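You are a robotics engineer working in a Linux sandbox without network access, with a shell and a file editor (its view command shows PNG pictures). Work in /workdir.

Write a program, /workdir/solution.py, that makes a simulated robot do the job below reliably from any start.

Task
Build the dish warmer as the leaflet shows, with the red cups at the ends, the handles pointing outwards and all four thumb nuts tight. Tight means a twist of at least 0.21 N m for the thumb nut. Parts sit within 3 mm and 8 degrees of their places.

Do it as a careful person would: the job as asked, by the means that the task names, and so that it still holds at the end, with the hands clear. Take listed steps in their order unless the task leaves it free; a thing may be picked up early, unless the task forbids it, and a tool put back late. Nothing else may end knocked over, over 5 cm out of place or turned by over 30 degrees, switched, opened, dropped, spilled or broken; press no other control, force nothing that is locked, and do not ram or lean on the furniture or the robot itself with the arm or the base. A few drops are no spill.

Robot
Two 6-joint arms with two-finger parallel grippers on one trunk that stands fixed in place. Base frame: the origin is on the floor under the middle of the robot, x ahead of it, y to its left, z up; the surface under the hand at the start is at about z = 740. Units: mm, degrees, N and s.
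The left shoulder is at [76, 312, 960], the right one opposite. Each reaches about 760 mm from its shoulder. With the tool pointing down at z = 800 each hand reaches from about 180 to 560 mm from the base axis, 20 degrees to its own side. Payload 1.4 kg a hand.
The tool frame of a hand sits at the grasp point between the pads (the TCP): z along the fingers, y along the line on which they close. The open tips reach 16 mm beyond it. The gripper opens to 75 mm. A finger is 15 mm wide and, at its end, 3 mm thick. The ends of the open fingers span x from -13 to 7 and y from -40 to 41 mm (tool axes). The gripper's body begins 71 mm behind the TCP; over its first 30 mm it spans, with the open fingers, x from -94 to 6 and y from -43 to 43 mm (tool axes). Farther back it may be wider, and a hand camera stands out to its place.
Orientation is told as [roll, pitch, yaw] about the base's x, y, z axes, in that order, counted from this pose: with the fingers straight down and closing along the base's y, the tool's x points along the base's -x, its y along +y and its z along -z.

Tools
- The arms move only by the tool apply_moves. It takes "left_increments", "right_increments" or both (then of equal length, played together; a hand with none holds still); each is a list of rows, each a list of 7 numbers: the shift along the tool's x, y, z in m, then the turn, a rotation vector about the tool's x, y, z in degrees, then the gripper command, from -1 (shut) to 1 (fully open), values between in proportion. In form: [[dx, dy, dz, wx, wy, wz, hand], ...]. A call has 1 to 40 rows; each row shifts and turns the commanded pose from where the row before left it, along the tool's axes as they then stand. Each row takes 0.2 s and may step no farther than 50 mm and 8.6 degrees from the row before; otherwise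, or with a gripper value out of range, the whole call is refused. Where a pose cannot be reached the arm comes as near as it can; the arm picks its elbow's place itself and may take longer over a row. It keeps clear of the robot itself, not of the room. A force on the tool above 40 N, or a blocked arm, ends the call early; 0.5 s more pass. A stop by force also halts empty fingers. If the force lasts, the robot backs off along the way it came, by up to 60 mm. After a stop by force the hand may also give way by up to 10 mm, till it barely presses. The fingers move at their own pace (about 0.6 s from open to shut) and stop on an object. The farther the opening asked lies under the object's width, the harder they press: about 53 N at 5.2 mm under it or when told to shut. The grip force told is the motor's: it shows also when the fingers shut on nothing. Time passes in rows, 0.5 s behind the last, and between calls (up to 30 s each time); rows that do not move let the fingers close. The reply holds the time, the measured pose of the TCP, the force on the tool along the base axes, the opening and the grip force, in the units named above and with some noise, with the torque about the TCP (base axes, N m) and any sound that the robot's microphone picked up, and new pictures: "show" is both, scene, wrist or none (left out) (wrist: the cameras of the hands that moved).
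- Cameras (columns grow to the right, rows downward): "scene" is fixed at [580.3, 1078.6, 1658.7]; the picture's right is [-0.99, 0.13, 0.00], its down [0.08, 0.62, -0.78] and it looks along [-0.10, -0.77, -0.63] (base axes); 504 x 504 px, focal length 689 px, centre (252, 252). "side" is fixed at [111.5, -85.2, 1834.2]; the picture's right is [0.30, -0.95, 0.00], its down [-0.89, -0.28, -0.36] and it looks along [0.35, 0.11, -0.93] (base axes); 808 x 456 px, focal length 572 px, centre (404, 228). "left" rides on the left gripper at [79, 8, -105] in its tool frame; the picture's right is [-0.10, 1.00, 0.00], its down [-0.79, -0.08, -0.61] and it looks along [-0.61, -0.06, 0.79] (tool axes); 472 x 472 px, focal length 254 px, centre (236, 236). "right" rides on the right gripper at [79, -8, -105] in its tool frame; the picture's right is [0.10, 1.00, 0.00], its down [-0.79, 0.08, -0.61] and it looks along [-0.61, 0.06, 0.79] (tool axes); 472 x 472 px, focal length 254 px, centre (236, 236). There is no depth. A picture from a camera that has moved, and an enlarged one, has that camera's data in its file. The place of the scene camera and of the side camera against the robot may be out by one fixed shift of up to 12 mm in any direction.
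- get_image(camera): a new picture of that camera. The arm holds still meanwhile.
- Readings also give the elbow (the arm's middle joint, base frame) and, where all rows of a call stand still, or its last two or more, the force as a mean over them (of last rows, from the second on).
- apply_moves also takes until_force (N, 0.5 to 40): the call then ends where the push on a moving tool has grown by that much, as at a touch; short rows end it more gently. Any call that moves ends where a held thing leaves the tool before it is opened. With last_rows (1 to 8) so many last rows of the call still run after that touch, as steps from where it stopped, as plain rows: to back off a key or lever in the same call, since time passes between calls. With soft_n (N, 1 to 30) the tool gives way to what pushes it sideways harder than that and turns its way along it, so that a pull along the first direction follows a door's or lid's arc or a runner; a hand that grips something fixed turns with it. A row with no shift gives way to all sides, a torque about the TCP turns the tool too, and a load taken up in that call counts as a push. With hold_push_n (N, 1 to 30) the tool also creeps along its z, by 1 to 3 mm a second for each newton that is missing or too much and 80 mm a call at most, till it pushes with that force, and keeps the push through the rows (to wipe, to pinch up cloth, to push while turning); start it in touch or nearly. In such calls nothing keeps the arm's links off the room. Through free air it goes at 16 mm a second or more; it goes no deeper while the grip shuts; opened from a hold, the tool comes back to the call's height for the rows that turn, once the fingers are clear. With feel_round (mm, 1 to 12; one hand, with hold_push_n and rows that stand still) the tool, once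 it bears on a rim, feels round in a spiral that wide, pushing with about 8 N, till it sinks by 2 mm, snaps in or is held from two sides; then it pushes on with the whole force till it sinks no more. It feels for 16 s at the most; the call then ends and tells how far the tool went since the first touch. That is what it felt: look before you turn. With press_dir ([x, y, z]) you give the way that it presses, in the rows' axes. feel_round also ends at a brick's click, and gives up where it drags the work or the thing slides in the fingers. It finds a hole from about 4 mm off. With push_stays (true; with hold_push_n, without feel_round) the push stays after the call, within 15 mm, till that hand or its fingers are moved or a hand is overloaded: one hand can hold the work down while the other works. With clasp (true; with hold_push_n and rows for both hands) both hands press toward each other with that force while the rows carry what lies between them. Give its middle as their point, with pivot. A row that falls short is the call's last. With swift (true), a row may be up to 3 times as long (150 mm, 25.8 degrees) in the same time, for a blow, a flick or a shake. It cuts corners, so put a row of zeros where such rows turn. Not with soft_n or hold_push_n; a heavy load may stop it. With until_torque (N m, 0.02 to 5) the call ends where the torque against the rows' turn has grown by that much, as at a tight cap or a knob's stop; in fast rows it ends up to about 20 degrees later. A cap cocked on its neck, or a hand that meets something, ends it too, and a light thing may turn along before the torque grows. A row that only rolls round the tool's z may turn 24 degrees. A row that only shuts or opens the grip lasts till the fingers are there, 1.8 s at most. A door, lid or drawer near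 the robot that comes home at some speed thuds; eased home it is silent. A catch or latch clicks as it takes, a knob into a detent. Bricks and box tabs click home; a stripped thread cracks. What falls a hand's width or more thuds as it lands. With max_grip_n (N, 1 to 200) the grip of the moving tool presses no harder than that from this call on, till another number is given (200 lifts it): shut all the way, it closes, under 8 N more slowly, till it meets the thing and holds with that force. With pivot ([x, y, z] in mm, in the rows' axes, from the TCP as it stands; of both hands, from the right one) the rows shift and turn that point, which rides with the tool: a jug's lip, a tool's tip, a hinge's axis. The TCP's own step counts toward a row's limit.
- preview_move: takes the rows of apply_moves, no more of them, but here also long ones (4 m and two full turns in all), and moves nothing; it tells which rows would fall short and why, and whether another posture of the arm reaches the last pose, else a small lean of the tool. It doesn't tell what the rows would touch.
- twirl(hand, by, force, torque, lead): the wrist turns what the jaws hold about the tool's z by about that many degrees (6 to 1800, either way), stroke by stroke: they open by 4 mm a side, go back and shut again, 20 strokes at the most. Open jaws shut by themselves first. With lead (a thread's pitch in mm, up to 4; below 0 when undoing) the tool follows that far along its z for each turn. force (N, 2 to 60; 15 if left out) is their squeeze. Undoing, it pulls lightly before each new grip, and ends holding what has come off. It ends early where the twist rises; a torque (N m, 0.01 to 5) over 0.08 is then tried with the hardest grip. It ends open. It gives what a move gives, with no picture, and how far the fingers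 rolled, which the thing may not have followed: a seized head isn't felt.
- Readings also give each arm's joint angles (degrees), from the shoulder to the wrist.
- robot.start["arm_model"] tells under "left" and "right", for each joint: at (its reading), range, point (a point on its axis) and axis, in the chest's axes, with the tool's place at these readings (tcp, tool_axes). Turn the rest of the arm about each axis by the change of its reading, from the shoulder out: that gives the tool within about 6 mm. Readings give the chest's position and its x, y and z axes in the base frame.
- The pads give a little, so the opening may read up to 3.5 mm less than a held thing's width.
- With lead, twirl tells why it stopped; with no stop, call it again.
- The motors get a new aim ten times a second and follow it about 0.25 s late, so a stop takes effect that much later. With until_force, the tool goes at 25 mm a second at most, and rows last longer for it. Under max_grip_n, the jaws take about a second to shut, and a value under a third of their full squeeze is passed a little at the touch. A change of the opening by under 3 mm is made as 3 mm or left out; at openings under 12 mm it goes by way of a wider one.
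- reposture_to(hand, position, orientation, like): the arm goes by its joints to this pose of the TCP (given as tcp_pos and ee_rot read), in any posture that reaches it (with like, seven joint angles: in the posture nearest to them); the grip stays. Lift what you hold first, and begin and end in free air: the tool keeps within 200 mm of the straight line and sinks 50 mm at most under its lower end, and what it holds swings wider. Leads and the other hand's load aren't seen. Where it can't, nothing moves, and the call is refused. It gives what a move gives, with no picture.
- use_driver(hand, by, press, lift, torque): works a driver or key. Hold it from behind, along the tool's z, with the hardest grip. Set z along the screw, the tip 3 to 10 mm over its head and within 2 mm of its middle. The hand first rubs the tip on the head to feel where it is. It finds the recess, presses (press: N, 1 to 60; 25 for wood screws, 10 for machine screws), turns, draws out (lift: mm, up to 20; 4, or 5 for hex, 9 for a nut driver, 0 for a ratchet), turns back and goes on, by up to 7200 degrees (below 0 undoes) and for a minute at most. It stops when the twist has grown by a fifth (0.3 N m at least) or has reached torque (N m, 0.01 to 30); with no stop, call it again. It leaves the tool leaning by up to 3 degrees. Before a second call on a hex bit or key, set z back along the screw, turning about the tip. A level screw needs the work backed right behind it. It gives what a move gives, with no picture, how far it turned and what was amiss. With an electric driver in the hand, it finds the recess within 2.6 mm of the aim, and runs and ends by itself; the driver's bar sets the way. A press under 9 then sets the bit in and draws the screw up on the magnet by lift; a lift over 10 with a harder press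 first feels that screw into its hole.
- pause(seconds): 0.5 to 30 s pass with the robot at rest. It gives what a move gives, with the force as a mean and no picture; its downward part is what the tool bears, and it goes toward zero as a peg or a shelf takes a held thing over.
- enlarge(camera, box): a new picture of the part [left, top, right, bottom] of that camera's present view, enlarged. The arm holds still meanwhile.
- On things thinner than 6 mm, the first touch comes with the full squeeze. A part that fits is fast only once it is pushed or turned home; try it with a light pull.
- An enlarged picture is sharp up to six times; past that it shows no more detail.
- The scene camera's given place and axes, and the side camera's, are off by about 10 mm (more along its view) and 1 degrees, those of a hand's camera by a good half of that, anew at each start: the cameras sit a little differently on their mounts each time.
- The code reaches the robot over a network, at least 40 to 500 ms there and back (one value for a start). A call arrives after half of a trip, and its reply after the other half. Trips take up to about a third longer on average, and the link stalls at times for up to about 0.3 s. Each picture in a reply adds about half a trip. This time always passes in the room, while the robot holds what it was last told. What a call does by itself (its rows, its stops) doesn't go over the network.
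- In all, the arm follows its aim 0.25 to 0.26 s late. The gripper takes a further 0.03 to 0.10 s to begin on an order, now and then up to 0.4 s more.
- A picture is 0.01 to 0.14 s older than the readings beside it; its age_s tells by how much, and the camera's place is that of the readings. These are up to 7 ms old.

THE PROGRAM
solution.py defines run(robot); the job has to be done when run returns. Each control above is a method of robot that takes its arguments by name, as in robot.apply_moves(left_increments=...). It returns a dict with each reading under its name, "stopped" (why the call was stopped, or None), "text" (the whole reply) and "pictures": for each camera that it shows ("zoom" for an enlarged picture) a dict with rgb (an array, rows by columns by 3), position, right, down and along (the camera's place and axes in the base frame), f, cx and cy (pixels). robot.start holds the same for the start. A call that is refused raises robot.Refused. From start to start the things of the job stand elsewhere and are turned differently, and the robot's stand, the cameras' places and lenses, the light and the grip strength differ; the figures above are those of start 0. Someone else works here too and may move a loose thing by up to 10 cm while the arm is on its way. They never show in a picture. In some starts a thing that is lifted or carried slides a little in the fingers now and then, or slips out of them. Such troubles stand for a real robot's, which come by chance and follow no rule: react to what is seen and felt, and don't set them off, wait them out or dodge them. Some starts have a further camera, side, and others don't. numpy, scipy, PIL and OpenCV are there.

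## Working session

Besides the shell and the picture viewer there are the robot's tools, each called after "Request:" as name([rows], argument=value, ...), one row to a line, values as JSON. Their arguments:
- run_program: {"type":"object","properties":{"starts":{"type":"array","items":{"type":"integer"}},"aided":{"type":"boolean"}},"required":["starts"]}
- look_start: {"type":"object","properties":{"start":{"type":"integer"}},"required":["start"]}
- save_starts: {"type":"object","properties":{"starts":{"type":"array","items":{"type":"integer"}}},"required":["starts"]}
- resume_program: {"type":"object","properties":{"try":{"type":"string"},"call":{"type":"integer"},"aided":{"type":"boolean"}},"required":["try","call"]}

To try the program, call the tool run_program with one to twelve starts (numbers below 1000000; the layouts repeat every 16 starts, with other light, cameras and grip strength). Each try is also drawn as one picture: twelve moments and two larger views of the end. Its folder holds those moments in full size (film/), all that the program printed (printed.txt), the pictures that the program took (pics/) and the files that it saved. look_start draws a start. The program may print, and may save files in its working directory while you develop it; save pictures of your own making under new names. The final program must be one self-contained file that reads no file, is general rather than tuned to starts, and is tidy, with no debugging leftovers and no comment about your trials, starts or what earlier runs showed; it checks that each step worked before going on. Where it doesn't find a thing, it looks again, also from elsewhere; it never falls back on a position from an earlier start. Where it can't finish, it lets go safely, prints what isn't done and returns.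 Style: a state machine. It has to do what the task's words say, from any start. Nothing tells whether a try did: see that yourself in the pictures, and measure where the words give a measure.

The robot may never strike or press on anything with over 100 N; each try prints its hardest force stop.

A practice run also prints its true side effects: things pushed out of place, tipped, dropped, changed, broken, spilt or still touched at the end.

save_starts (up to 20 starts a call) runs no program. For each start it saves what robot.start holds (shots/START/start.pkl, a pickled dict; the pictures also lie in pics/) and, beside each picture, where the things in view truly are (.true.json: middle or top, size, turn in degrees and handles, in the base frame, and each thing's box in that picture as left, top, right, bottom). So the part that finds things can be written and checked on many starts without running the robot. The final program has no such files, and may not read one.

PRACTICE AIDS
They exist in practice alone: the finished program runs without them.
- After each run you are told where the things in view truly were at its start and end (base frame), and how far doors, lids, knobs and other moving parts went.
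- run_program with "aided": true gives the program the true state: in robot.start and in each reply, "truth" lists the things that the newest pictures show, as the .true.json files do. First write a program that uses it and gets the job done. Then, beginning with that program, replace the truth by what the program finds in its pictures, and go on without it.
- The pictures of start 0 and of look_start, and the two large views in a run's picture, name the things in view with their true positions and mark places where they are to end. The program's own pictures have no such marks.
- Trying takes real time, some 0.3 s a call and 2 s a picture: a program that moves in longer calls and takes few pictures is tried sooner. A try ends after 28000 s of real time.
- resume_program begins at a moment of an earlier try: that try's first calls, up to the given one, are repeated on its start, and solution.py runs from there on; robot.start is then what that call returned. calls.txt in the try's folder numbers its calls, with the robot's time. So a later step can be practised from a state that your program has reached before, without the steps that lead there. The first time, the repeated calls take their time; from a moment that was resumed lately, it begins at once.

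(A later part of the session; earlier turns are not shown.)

Request:
run_program(starts=[0,17,34,51])

```text
start 0: the program ran to its end; ended at 70 s after 74 calls; force stops 0; side effects: none; picture: runs/003_start0/film.png
truly, at the start (base frame, mm): warmer base middle [407.0, 44.0, 792.0], turned -9.0 degrees; top grid middle [653.0, 0.0, 746.0], turned -90.0 degrees; candle cup middle [464.0, 370.0, 758.0], turned -90.0 degrees; tea light middle [536.0, 440.0, 756.0], turned -90.0 degrees; candle cup middle [464.0, 440.0, 758.0], turned -90.0 degrees; tea light middle [569.0, 370.0, 756.0], turned -145.0 degrees; candle cup middle [415.0, 232.0, 754.0], turned -157.0 degrees; tea light middle [574.0, 285.0, 756.0], turned 91.0 degrees; candle cup middle [386.0, 304.0, 750.0], turned -173.0 degrees; tea light middle [536.0, 230.0, 756.0], turned -90.0 degrees; china pillar middle [584.0, 468.0, 775.0], turned -62.0 degrees; china pillar middle [663.0, 387.0, 749.0], turned -93.0 degrees; china pillar middle [644.0, 345.0, 767.0], turned 155.0 degrees; china pillar middle [656.0, 210.0, 749.0], turned -88.0 degrees; wooden handle middle [547.0, -238.0, 756.0], turned -88.0 degrees; wooden handle middle [561.0, -345.0, 756.0], turned 73.0 degrees
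truly, at the end (base frame, mm): warmer base middle [407.0, 44.0, 792.0], turned -9.0 degrees; top grid middle [653.0, 0.0, 746.0], turned -90.0 degrees; candle cup middle [464.0, 370.0, 758.0], turned -90.0 degrees; tea light middle [536.0, 440.0, 756.0], turned -90.0 degrees; candle cup middle [464.0, 440.0, 758.0], turned -90.0 degrees; tea light middle [569.0, 370.0, 756.0], turned -145.0 degrees; candle cup middle [415.0, 232.0, 754.0], turned -157.0 degrees; tea light middle [574.0, 285.0, 756.0], turned 91.0 degrees; candle cup middle [386.0, 304.0, 750.0], turned -173.0 degrees; tea light middle [536.0, 230.0, 756.0], turned -90.0 degrees; china pillar middle [584.0, 468.0, 775.0], turned -62.0 degrees; china pillar middle [663.0, 387.0, 749.0], turned -93.0 degrees; china pillar middle [644.0, 345.0, 767.0], turned 155.0 degrees; china pillar middle [656.0, 210.0, 749.0], turned -88.0 degrees; wooden handle middle [547.0, -238.0, 756.0], turned -88.0 degrees; wooden handle middle [561.0, -345.0, 756.0], turned 73.0 degrees
0] 
ax2 -2   t=51.0 rt=0.5 p=[350.6 246.2 897.8] e=[ 0.6 -3.8  7.8] er=[-0.6 -0.7  0.1] F=[1.0, -1.1, 2.7] w=75.0 q=[8.9, 16.4, 0.0, 104.6, 58.2, 89.6, 9.0] 
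ax2 2    t=51.8 rt=0.5 p=[350.8 246.2 897.8] e=[ 0.8 -3.8  5.8] er=[-0.6 -0.8  0.2] F=[0.0, -0.9, 1.6] w=75.0 q=[8.9, 16.4, 0.0, 104.6, 58.2, 89.6, 9.0] 
ax2 2    t=52.6 rt=0.7 p=[350.6 246.3 897.8] e=[ 0.6 -3.7  3.8] er=[-0.6 -0.7  0.2] F=[-0.8, -1.0, 1.7] w=75.0 q=[8.9, 16.4, 0.0, 104.6, 58.3, 89.6, 9.0] 
ax2 2    t=53.4 rt=0.5 p=[350.2 246.4 897.9] e=[ 0.2 -3.6  1.9] er=[-0.5 -0.6  0.2] F=[-2.4, -0.9, -0.1] w=75.0 q=[8.9, 16.4, 0.0, 104.5, 58.3, 89.6, 9.0] 
ax2 2    t=54.2 rt=0.6 p=[350.1 246.5 898.1] e=[ 0.1 -3.5  0.1] er=[-0.5 -0.6  0.2] F=[-2.3, -1.1, -0.1] w=75.0 q=[8.9, 16.4, 0.0, 104.5, 58.4, 89.6, 9.0] 
ax2 2    t=55.0 rt=0.6 p=[349.3 246.5 898.4] e=[-0.7 -3.5 -1.6] er=[-0.5 -0.4  0.2] F=[-3.0, -0.4, -1.4] w=75.0 q=[8.9, 16.4, 0.0, 104.5, 58.6, 89.6, 9.0] 
yaw30    t=56.7 rt=0.9 p=[352.3 246.  896.5] e=[ 2.3 -4.  -3.5] er=[-0.3  0.4 -2. ] F=[7.5, -0.7, 0.1] w=75.0 q=[5.5, 16.3, 0.0, 105.2, 58.9, 89.6, 33.5] 
yaw60    t=58.3 rt=0.9 p=[349.  247.5 896.9] e=[-1.  -2.5 -3.1] er=[-0.4  1.3 -2.7] F=[5.3, -0.9, 0.5] w=75.0 q=[2.6, 13.0, 0.0, 109.4, 58.9, 89.6, 60.0] 
yaw0     t=60.8 rt=1.5 p=[347.4 249.5 900.6] e=[-2.6 -0.5  0.6] er=[-0.5 -0.6  2.5] F=[-7.2, 2.3, -1.6] w=75.0 q=[8.1, 15.6, 0.0, 105.0, 58.7, 89.6, 10.6] 
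yaw-60   t=63.2 rt=1.3 p=[350.6 248.9 895.5] e=[ 0.6 -1.1 -4.5] er=[-0.2  0.9  2.8] F=[7.1, -1.4, 0.4] w=75.0 q=[15.4, 15.4, 0.0, 106.6, 58.8, 89.5, -41.8] 
yaw-100  t=65.0 rt=0.9 p=[347.  251.5 896.5] e=[-3.   1.5 -3.5] er=[0.  1.5 2.7] F=[5.7, -1.0, 1.1] w=75.0 q=[17.8, 9.6, 0.0, 113.5, 58.4, 89.5, -79.5] 
yaw-30   t=67.8 rt=2.2 p=[349.3 248.  900.8] e=[-0.7 -2.   0.8] er=[-0.5 -0.6 -2.7] F=[-5.0, -0.4, -0.9] w=75.0 q=[12.9, 15.5, 0.0, 105.1, 58.8, 89.6, -19.8] 
pic      t=69.2 rt=1.6 p=[401.2 150.1 881.4] e=[1.2 0.1 1.4] er=[-1.2 -1.2 -1.3] F=[-6.8, 3.2, -1.3] w=75.0 q=[24.3, 33.2, 0.0, 83.9, 61.4, 89.4, -7.0] 
img 0.5661032199859619
zoom 0.48496484756469727
{'stopped': None, 'text': 'left hand would fall short: row 2, 3, 4, 5, 6 (row 2: joint 4 at its end (1 is at the shoulder); short by 6.0 mm and 0.0 degrees; no clear posture reaches the last pose from here)', 'left hand would fall short': 'row 2, 3, 4, 5, 6 (row 2: joint 4 at its end (1 is at the shoulder); short by 6.0 mm and 0.0 degrees; no clear posture reaches the last pose from here)', 'pictures': {}}
1798189210.9685442

start 17: the program ran to its end; ended at 66 s after 74 calls; force stops 0; side effects: none; picture: runs/003_start17/film.png
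truly, at the start (base frame, mm): warmer base middle [498.0, -50.0, 792.0], turned -90.0 degrees; top grid middle [637.0, -71.0, 746.0], turned -91.0 degrees; candle cup middle [365.0, 329.0, 750.0], turned -114.0 degrees; tea light middle [536.0, 390.0, 756.0], turned -90.0 degrees; candle cup middle [447.0, 405.0, 758.0], turned -127.0 degrees; tea light middle [532.0, 333.0, 756.0], turned -167.0 degrees; candle cup middle [387.0, 163.0, 750.0], turned 140.0 degrees; tea light middle [536.0, 250.0, 756.0], turned -90.0 degrees; candle cup middle [446.0, 253.0, 758.0], turned -149.0 degrees; tea light middle [536.0, 180.0, 756.0], turned -90.0 degrees; china pillar middle [627.0, 435.0, 767.0], turned -24.0 degrees; china pillar middle [667.0, 355.0, 749.0], turned 96.0 degrees; china pillar middle [642.0, 143.0, 767.0], turned -110.0 degrees; china pillar middle [606.0, 214.0, 775.0], turned 4.0 degrees; wooden handle middle [558.0, -286.0, 756.0], turned -90.0 degrees; wooden handle middle [626.0, -448.0, 756.0], turned 92.0 degrees
truly, at the end (base frame, mm): warmer base middle [498.0, -50.0, 792.0], turned -90.0 degrees; top grid middle [637.0, -71.0, 746.0], turned -91.0 degrees; candle cup middle [365.0, 329.0, 750.0], turned -114.0 degrees; tea light middle [536.0, 390.0, 756.0], turned -90.0 degrees; candle cup middle [447.0, 405.0, 758.0], turned -127.0 degrees; tea light middle [532.0, 333.0, 756.0], turned -167.0 degrees; candle cup middle [387.0, 163.0, 750.0], turned 140.0 degrees; tea light middle [536.0, 250.0, 756.0], turned -90.0 degrees; candle cup middle [446.0, 253.0, 758.0], turned -149.0 degrees; tea light middle [536.0, 180.0, 756.0], turned -90.0 degrees; china pillar middle [627.0, 435.0, 767.0], turned -24.0 degrees; china pillar middle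 [667.0, 355.0, 749.0], turned 96.0 degrees; china pillar middle [642.0, 143.0, 767.0], turned -110.0 degrees; china pillar middle [606.0, 214.0, 775.0], turned 4.0 degrees; wooden handle middle [558.0, -286.0, 756.0], turned -90.0 degrees; wooden handle middle [626.0, -448.0, 756.0], turned 92.0 degrees
9.1] 
ax2 -2   t=47.8 rt=0.5 p=[351.  247.9 898.6] e=[ 1.  -2.1  8.6] er=[-0.2 -0.7  0.3] F=[0.3, -1.5, 2.4] w=75.0 q=[8.8, 16.5, 0.0, 104.3, 58.5, 89.9, 9.1] 
ax2 2    t=48.6 rt=0.4 p=[351.2 247.8 898.2] e=[ 1.2 -2.2  6.2] er=[-0.2 -0.8  0.3] F=[-0.1, 0.0, 2.1] w=75.0 q=[8.8, 16.5, 0.0, 104.4, 58.3, 89.9, 9.1] 
ax2 2    t=49.3 rt=0.6 p=[351.2 247.9 898.2] e=[ 1.2 -2.1  4.2] er=[-0.2 -0.8  0.3] F=[-1.5, -0.7, 0.8] w=75.0 q=[8.8, 16.5, 0.0, 104.4, 58.3, 89.9, 9.0] 
ax2 2    t=50.1 rt=0.5 p=[350.9 247.9 898.3] e=[ 0.9 -2.1  2.3] er=[-0.2 -0.7  0.3] F=[-2.7, -0.6, -0.1] w=75.0 q=[8.8, 16.5, 0.0, 104.4, 58.4, 89.9, 9.1] 
ax2 2    t=50.8 rt=0.6 p=[350.6 248.  898.6] e=[ 0.6 -2.   0.6] er=[-0.2 -0.6  0.3] F=[-2.8, -1.1, -1.3] w=75.0 q=[8.8, 16.5, 0.0, 104.4, 58.6, 89.9, 9.0] 
ax2 2    t=51.6 rt=0.5 p=[348.5 248.2 898.8] e=[-1.5 -1.8 -1.2] er=[-0.1 -0.1  0.3] F=[-4.0, -0.5, -1.7] w=75.0 q=[8.8, 16.4, 0.0, 104.3, 59.1, 89.9, 9.0] 
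yaw30    t=53.1 rt=0.9 p=[350.6 248.6 895.8] e=[ 0.6 -1.4 -4.2] er=[-0.1  0.8 -2.5] F=[5.8, -2.0, -0.2] w=75.0 q=[5.3, 16.4, 0.0, 105.4, 59.0, 89.9, 32.8] 
yaw60    t=54.7 rt=1.0 p=[347.8 249.3 896.7] e=[-2.2 -0.7 -3.3] er=[-0.1  1.4 -2.6] F=[6.7, -1.4, -0.4] w=75.0 q=[2.4, 12.8, 0.0, 109.7, 58.8, 89.9, 59.8] 
yaw0     t=57.0 rt=1.4 p=[347.8 251.4 900.7] e=[-2.2  1.4  0.7] er=[-0.2 -0.4  2.6] F=[-6.5, 2.3, -1.4] w=75.0 q=[7.9, 15.7, 0.0, 104.8, 59.0, 89.9, 10.5] 
yaw-60   t=59.4 rt=1.6 p=[350.5 251.1 894.9] e=[ 0.5  1.1 -5.1] er=[0.2 1.  2.4] F=[6.5, -1.3, 0.5] w=75.0 q=[15.3, 15.5, 0.0, 106.7, 58.8, 89.9, -42.3] 
yaw-100  t=61.1 rt=0.9 p=[348.5 253.1 897.6] e=[-1.5  3.1 -2.4] er=[0.3 1.2 2.6] F=[6.0, -1.4, 0.6] w=75.0 q=[17.7, 9.5, 0.0, 113.4, 58.3, 89.9, -79.7] 
yaw-30   t=63.9 rt=1.9 p=[347.9 249.  900. ] e=[-2.1 -1.   0. ] er=[-0.2 -0.6 -2.8] F=[-7.3, -0.7, -0.8] w=75.0 q=[12.9, 15.3, 0.0, 105.5, 58.6, 89.9, -19.8] 
pic      t=65.3 rt=1.6 p=[402.7 152.9 880.6] e=[2.7 2.9 0.6] er=[-0.8 -1.4 -1.3] F=[-5.2, 3.4, -0.4] w=75.0 q=[24.0, 33.2, 0.0, 84.0, 61.1, 89.8, -7.3] 
img 0.5119950771331787
zoom 0.4785318374633789
{'stopped': None, 'text': 'left hand would fall short: row 2, 3, 4, 5, 6 (row 2: joint 4 at its end (1 is at the shoulder); short by 7.0 mm and 0.0 degrees; no clear posture reaches the last pose from here)', 'left hand would fall short': 'row 2, 3, 4, 5, 6 (row 2: joint 4 at its end (1 is at the shoulder); short by 7.0 mm and 0.0 degrees; no clear posture reaches the last pose from here)', 'pictures': {}}
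1798189209.7950141

start 34: the program ran to its end; ended at 93 s after 74 calls; force stops 0; side effects: none; picture: runs/003_start34/film.png
truly, at the start (base frame, mm): warmer base middle [498.0, -50.0, 792.0], turned -90.0 degrees; top grid middle [660.0, -39.0, 746.0], turned -90.0 degrees; candle cup middle [464.0, 320.0, 758.0], turned -90.0 degrees; tea light middle [536.0, 390.0, 756.0], turned -90.0 degrees; candle cup middle [457.0, 403.0, 758.0], turned 139.0 degrees; tea light middle [536.0, 320.0, 756.0], turned -90.0 degrees; candle cup middle [403.0, 162.0, 750.0], turned 108.0 degrees; tea light middle [536.0, 250.0, 756.0], turned -90.0 degrees; candle cup middle [401.0, 239.0, 750.0], turned 177.0 degrees; tea light middle [541.0, 156.0, 756.0], turned 37.0 degrees; china pillar middle [592.0, 418.0, 775.0], turned 82.0 degrees; china pillar middle [580.0, 338.0, 775.0], turned 17.0 degrees; china pillar middle [596.0, 164.0, 775.0], turned -63.0 degrees; china pillar middle [600.0, 214.0, 775.0], turned 24.0 degrees; wooden handle middle [558.0, -285.0, 756.0], turned -90.0 degrees; wooden handle middle [617.0, -428.0, 756.0], turned -157.0 degrees
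truly, at the end (base frame, mm): warmer base middle [498.0, -50.0, 792.0], turned -90.0 degrees; top grid middle [660.0, -39.0, 746.0], turned -90.0 degrees; candle cup middle [464.0, 320.0, 758.0], turned -90.0 degrees; tea light middle [536.0, 390.0, 756.0], turned -90.0 degrees; candle cup middle [457.0, 403.0, 758.0], turned 139.0 degrees; tea light middle [536.0, 320.0, 756.0], turned -90.0 degrees; candle cup middle [403.0, 162.0, 750.0], turned 108.0 degrees; tea light middle [536.0, 250.0, 756.0], turned -90.0 degrees; candle cup middle [401.0, 239.0, 750.0], turned 177.0 degrees; tea light middle [541.0, 156.0, 756.0], turned 37.0 degrees; china pillar middle [592.0, 418.0, 775.0], turned 82.0 degrees; china pillar middle [580.0, 338.0, 775.0], turned 17.0 degrees; china pillar middle [596.0, 164.0, 775.0], turned -63.0 degrees; china pillar middle [600.0, 214.0, 775.0], turned 24.0 degrees; wooden handle middle [558.0, -285.0, 756.0], turned -90.0 degrees; wooden handle middle [617.0, -428.0, 756.0], turned -157.0 degrees
3] 
ax2 -2   t=69.3 rt=0.6 p=[351.9 245.7 898.5] e=[ 1.9 -4.3  8.5] er=[-0.5 -0.8  0.3] F=[-0.3, -0.7, 2.5] w=74.9 q=[9.0, 16.6, 0.0, 104.2, 58.4, 89.7, 9.3] 
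ax2 2    t=70.4 rt=0.5 p=[351.9 245.8 898.5] e=[ 1.9 -4.2  6.5] er=[-0.5 -0.8  0.3] F=[-0.2, 0.2, 1.9] w=74.9 q=[9.0, 16.6, 0.0, 104.2, 58.4, 89.7, 9.3] 
ax2 2    t=71.5 rt=0.5 p=[351.6 246.  898.6] e=[ 1.6 -4.   4.6] er=[-0.4 -0.7  0.3] F=[0.1, -0.6, 1.0] w=74.9 q=[9.0, 16.5, 0.0, 104.2, 58.5, 89.7, 9.3] 
ax2 2    t=72.7 rt=0.8 p=[351.2 245.9 898.8] e=[ 1.2 -4.1  2.8] er=[-0.4 -0.6  0.3] F=[-1.0, -0.6, 0.5] w=74.9 q=[9.0, 16.5, 0.0, 104.2, 58.6, 89.7, 9.3] 
ax2 2    t=73.8 rt=0.8 p=[351.  246.1 898.9] e=[ 1.  -3.9  0.9] er=[-0.4 -0.6  0.3] F=[-2.1, -1.2, -0.6] w=74.9 q=[8.9, 16.5, 0.0, 104.1, 58.7, 89.7, 9.3] 
ax2 2    t=74.9 rt=0.8 p=[351.  246.2 899. ] e=[ 1.  -3.8 -1. ] er=[-0.4 -0.5  0.3] F=[-2.2, -0.7, -1.0] w=74.9 q=[8.9, 16.5, 0.0, 104.1, 58.7, 89.7, 9.3] 
yaw30    t=76.8 rt=1.4 p=[353.4 247.2 896.7] e=[ 3.4 -2.8 -3.3] er=[-0.3  0.3 -2.4] F=[5.9, -1.0, 0.0] w=74.9 q=[5.4, 16.4, 0.0, 105.0, 58.8, 89.7, 33.0] 
yaw60    t=78.7 rt=1.5 p=[349.  247.7 897.4] e=[-1.  -2.3 -2.6] er=[-0.2  1.3 -2.6] F=[6.1, -1.1, 0.1] w=74.9 q=[2.6, 13.0, 0.0, 109.3, 59.0, 89.7, 60.0] 
yaw0     t=81.5 rt=2.0 p=[348.6 250.  901.4] e=[-1.4  0.   1.4] er=[-0.5 -0.6  2.8] F=[-7.2, 2.0, -1.7] w=74.9 q=[8.0, 15.7, 0.0, 104.7, 59.0, 89.6, 10.8] 
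yaw-60   t=84.2 rt=1.9 p=[349.6 248.8 895.4] e=[-0.4 -1.2 -4.6] er=[-0.   1.4  2.6] F=[6.7, -2.1, 0.6] w=74.9 q=[15.5, 15.7, 0.0, 106.4, 59.2, 89.6, -41.8] 
yaw-100  t=86.3 rt=1.6 p=[347.5 251.2 896.7] e=[-2.5  1.2 -3.3] er=[0.1 1.5 2.7] F=[6.2, -0.9, 0.9] w=74.9 q=[17.9, 9.7, 0.0, 113.3, 58.4, 89.6, -79.5] 
yaw-30   t=89.5 rt=1.8 p=[349.2 248.5 900.8] e=[-0.8 -1.5  0.8] er=[-0.6 -0.9 -2.7] F=[-7.5, 1.7, -0.8] w=74.9 q=[12.8, 15.1, 0.0, 105.4, 58.4, 89.6, -19.9] 
pic      t=91.2 rt=1.7 p=[402.1 149.3 882. ] e=[ 2.1 -0.7  2. ] er=[-1.2 -1.5 -1.4] F=[-6.5, 4.1, -1.9] w=74.9 q=[24.4, 33.1, 0.0, 83.8, 61.2, 89.5, -7.1] 
img 0.7997827529907227
zoom 0.7255079746246338
{'stopped': None, 'text': 'left hand would fall short: row 2, 3, 4, 5, 6 (row 2: joint 4 at its end (1 is at the shoulder); short by 8.0 mm and 0.0 degrees; no clear posture reaches the last pose from here)', 'left hand would fall short': 'row 2, 3, 4, 5, 6 (row 2: joint 4 at its end (1 is at the shoulder); short by 8.0 mm and 0.0 degrees; no clear posture reaches the last pose from here)', 'pictures': {}}
1798189222.5589323

start 51: the program ran to its end; ended at 78 s after 74 calls; force stops 0; side effects: none; picture: runs/003_start51/film.png
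truly, at the start (base frame, mm): warmer base middle [462.0, 48.0, 792.0], turned -106.0 degrees; top grid middle [656.0, 68.0, 746.0], turned -88.0 degrees; candle cup middle [363.0, 343.0, 750.0], turned 104.0 degrees; tea light middle [527.0, 522.0, 756.0], turned -84.0 degrees; candle cup middle [464.0, 490.0, 758.0], turned -90.0 degrees; tea light middle [536.0, 420.0, 756.0], turned -90.0 degrees; candle cup middle [436.0, 285.0, 758.0], turned -88.0 degrees; tea light middle [536.0, 350.0, 756.0], turned -90.0 degrees; candle cup middle [464.0, 350.0, 758.0], turned -90.0 degrees; tea light middle [644.0, 370.0, 748.0], turned 81.0 degrees; china pillar middle [632.0, 532.0, 767.0], turned 92.0 degrees; china pillar middle [602.0, 455.0, 775.0], turned 103.0 degrees; china pillar middle [642.0, 281.0, 767.0], turned 85.0 degrees; china pillar middle [596.0, 374.0, 775.0], turned 115.0 degrees; wooden handle middle [558.0, -185.0, 756.0], turned -90.0 degrees; wooden handle middle [558.0, -278.0, 756.0], turned -90.0 degrees
truly, at the end (base frame, mm): warmer base middle [462.0, 48.0, 792.0], turned -106.0 degrees; top grid middle [656.0, 68.0, 746.0], turned -88.0 degrees; candle cup middle [363.0, 343.0, 750.0], turned 104.0 degrees; tea light middle [527.0, 522.0, 756.0], turned -84.0 degrees; candle cup middle [464.0, 490.0, 758.0], turned -90.0 degrees; tea light middle [536.0, 420.0, 756.0], turned -90.0 degrees; candle cup middle [436.0, 285.0, 758.0], turned -88.0 degrees; tea light middle [536.0, 350.0, 756.0], turned -90.0 degrees; candle cup middle [464.0, 350.0, 758.0], turned -90.0 degrees; tea light middle [644.0, 370.0, 748.0], turned 81.0 degrees; china pillar middle [632.0, 532.0, 767.0], turned 92.0 degrees; china pillar middle [602.0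, 455.0, 775.0], turned 103.0 degrees; china pillar middle [642.0, 281.0, 767.0], turned 85.0 degrees; china pillar middle [596.0, 374.0, 775.0], turned 115.0 degrees; wooden handle middle [558.0, -185.0, 756.0], turned -90.0 degrees; wooden handle middle [558.0, -278.0, 756.0], turned -90.0 degrees
0] 
ax2 -2   t=57.4 rt=0.7 p=[351.4 247.6 898.4] e=[ 1.4 -2.4  8.4] er=[-0.4 -0.8  0.3] F=[0.8, -1.0, 3.1] w=74.9 q=[8.7, 16.5, 0.0, 104.3, 58.4, 89.7, 9.0] 
ax2 2    t=58.4 rt=0.5 p=[351.2 247.8 898.1] e=[ 1.2 -2.2  6.1] er=[-0.4 -0.7  0.3] F=[0.6, -0.4, 1.9] w=74.9 q=[8.7, 16.5, 0.0, 104.4, 58.4, 89.7, 9.0] 
ax2 2    t=59.3 rt=0.6 p=[351.1 247.8 898.1] e=[ 1.1 -2.2  4.1] er=[-0.4 -0.7  0.3] F=[-2.6, -1.8, 0.9] w=74.9 q=[8.7, 16.5, 0.0, 104.4, 58.4, 89.7, 9.0] 
ax2 2    t=60.2 rt=0.5 p=[350.9 247.7 898.1] e=[ 0.9 -2.3  2.1] er=[-0.4 -0.7  0.3] F=[-1.8, 0.0, 0.0] w=74.9 q=[8.7, 16.5, 0.0, 104.4, 58.4, 89.7, 9.0] 
ax2 2    t=61.1 rt=0.6 p=[351.  247.6 898.3] e=[ 1.  -2.4  0.3] er=[-0.4 -0.6  0.3] F=[-2.7, 0.2, -0.3] w=74.9 q=[8.7, 16.5, 0.0, 104.3, 58.5, 89.7, 9.0] 
ax2 2    t=62.0 rt=0.5 p=[349.6 248.1 898.5] e=[-0.4 -1.9 -1.5] er=[-0.3 -0.3  0.3] F=[-4.4, -0.9, -3.0] w=74.9 q=[8.7, 16.5, 0.0, 104.3, 58.8, 89.7, 9.0] 
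yaw30    t=63.7 rt=1.2 p=[355.4 248.  898.6] e=[ 5.4 -2.  -1.4] er=[-0.2 -0.  -2.3] F=[6.0, 0.0, 1.1] w=74.9 q=[5.3, 16.4, 0.0, 104.5, 59.0, 89.8, 33.0] 
yaw60    t=65.4 rt=1.2 p=[350.3 248.2 898.1] e=[ 0.3 -1.8 -1.9] er=[-0.2  1.  -2.3] F=[5.5, 0.2, 0.5] w=74.9 q=[2.6, 12.9, 0.0, 109.2, 58.8, 89.8, 60.3] 
yaw0     t=68.0 rt=1.4 p=[349.  249.6 899.9] e=[-1.  -0.4 -0.1] er=[-0.3 -0.3  2.2] F=[-7.0, 1.5, -1.8] w=74.9 q=[8.2, 16.2, 0.0, 104.4, 59.1, 89.7, 10.3] 
yaw-60   t=70.5 rt=1.7 p=[350.2 249.6 896.4] e=[ 0.2 -0.4 -3.6] er=[-0.1  0.9  2.4] F=[7.4, -0.6, -0.8] w=74.9 q=[15.4, 15.3, 0.0, 106.6, 58.9, 89.7, -42.2] 
yaw-100  t=72.4 rt=1.3 p=[349.4 251.3 898.3] e=[-0.6  1.3 -1.7] er=[-0.   1.1  2.5] F=[6.1, -0.6, 0.9] w=74.9 q=[17.9, 9.6, 0.0, 113.0, 58.4, 89.6, -79.6] 
yaw-30   t=75.3 rt=1.8 p=[347.9 249.1 899.5] e=[-2.1 -0.9 -0.5] er=[-0.4 -0.3 -2.4] F=[-6.1, 0.1, -1.5] w=74.9 q=[12.8, 15.5, 0.0, 105.4, 58.7, 89.7, -19.7] 
pic      t=76.8 rt=1.8 p=[401.4 149.3 882.5] e=[ 1.4 -0.7  2.5] er=[-1.1 -1.1 -1.2] F=[-5.7, 2.9, -1.5] w=74.9 q=[24.3, 33.3, 0.0, 83.5, 61.8, 89.5, -6.8] 
img 0.6154904365539551
zoom 0.6595010757446289
{'stopped': None, 'text': 'left hand would fall short: row 2, 3, 4, 5, 6 (row 2: joint 4 at its end (1 is at the shoulder); short by 8.0 mm and 0.0 degrees; no clear posture reaches the last pose from here)', 'left hand would fall short': 'row 2, 3, 4, 5, 6 (row 2: joint 4 at its end (1 is at the shoulder); short by 8.0 mm and 0.0 degrees; no clear posture reaches the last pose from here)', 'pictures': {}}
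1798189213.1561592
```

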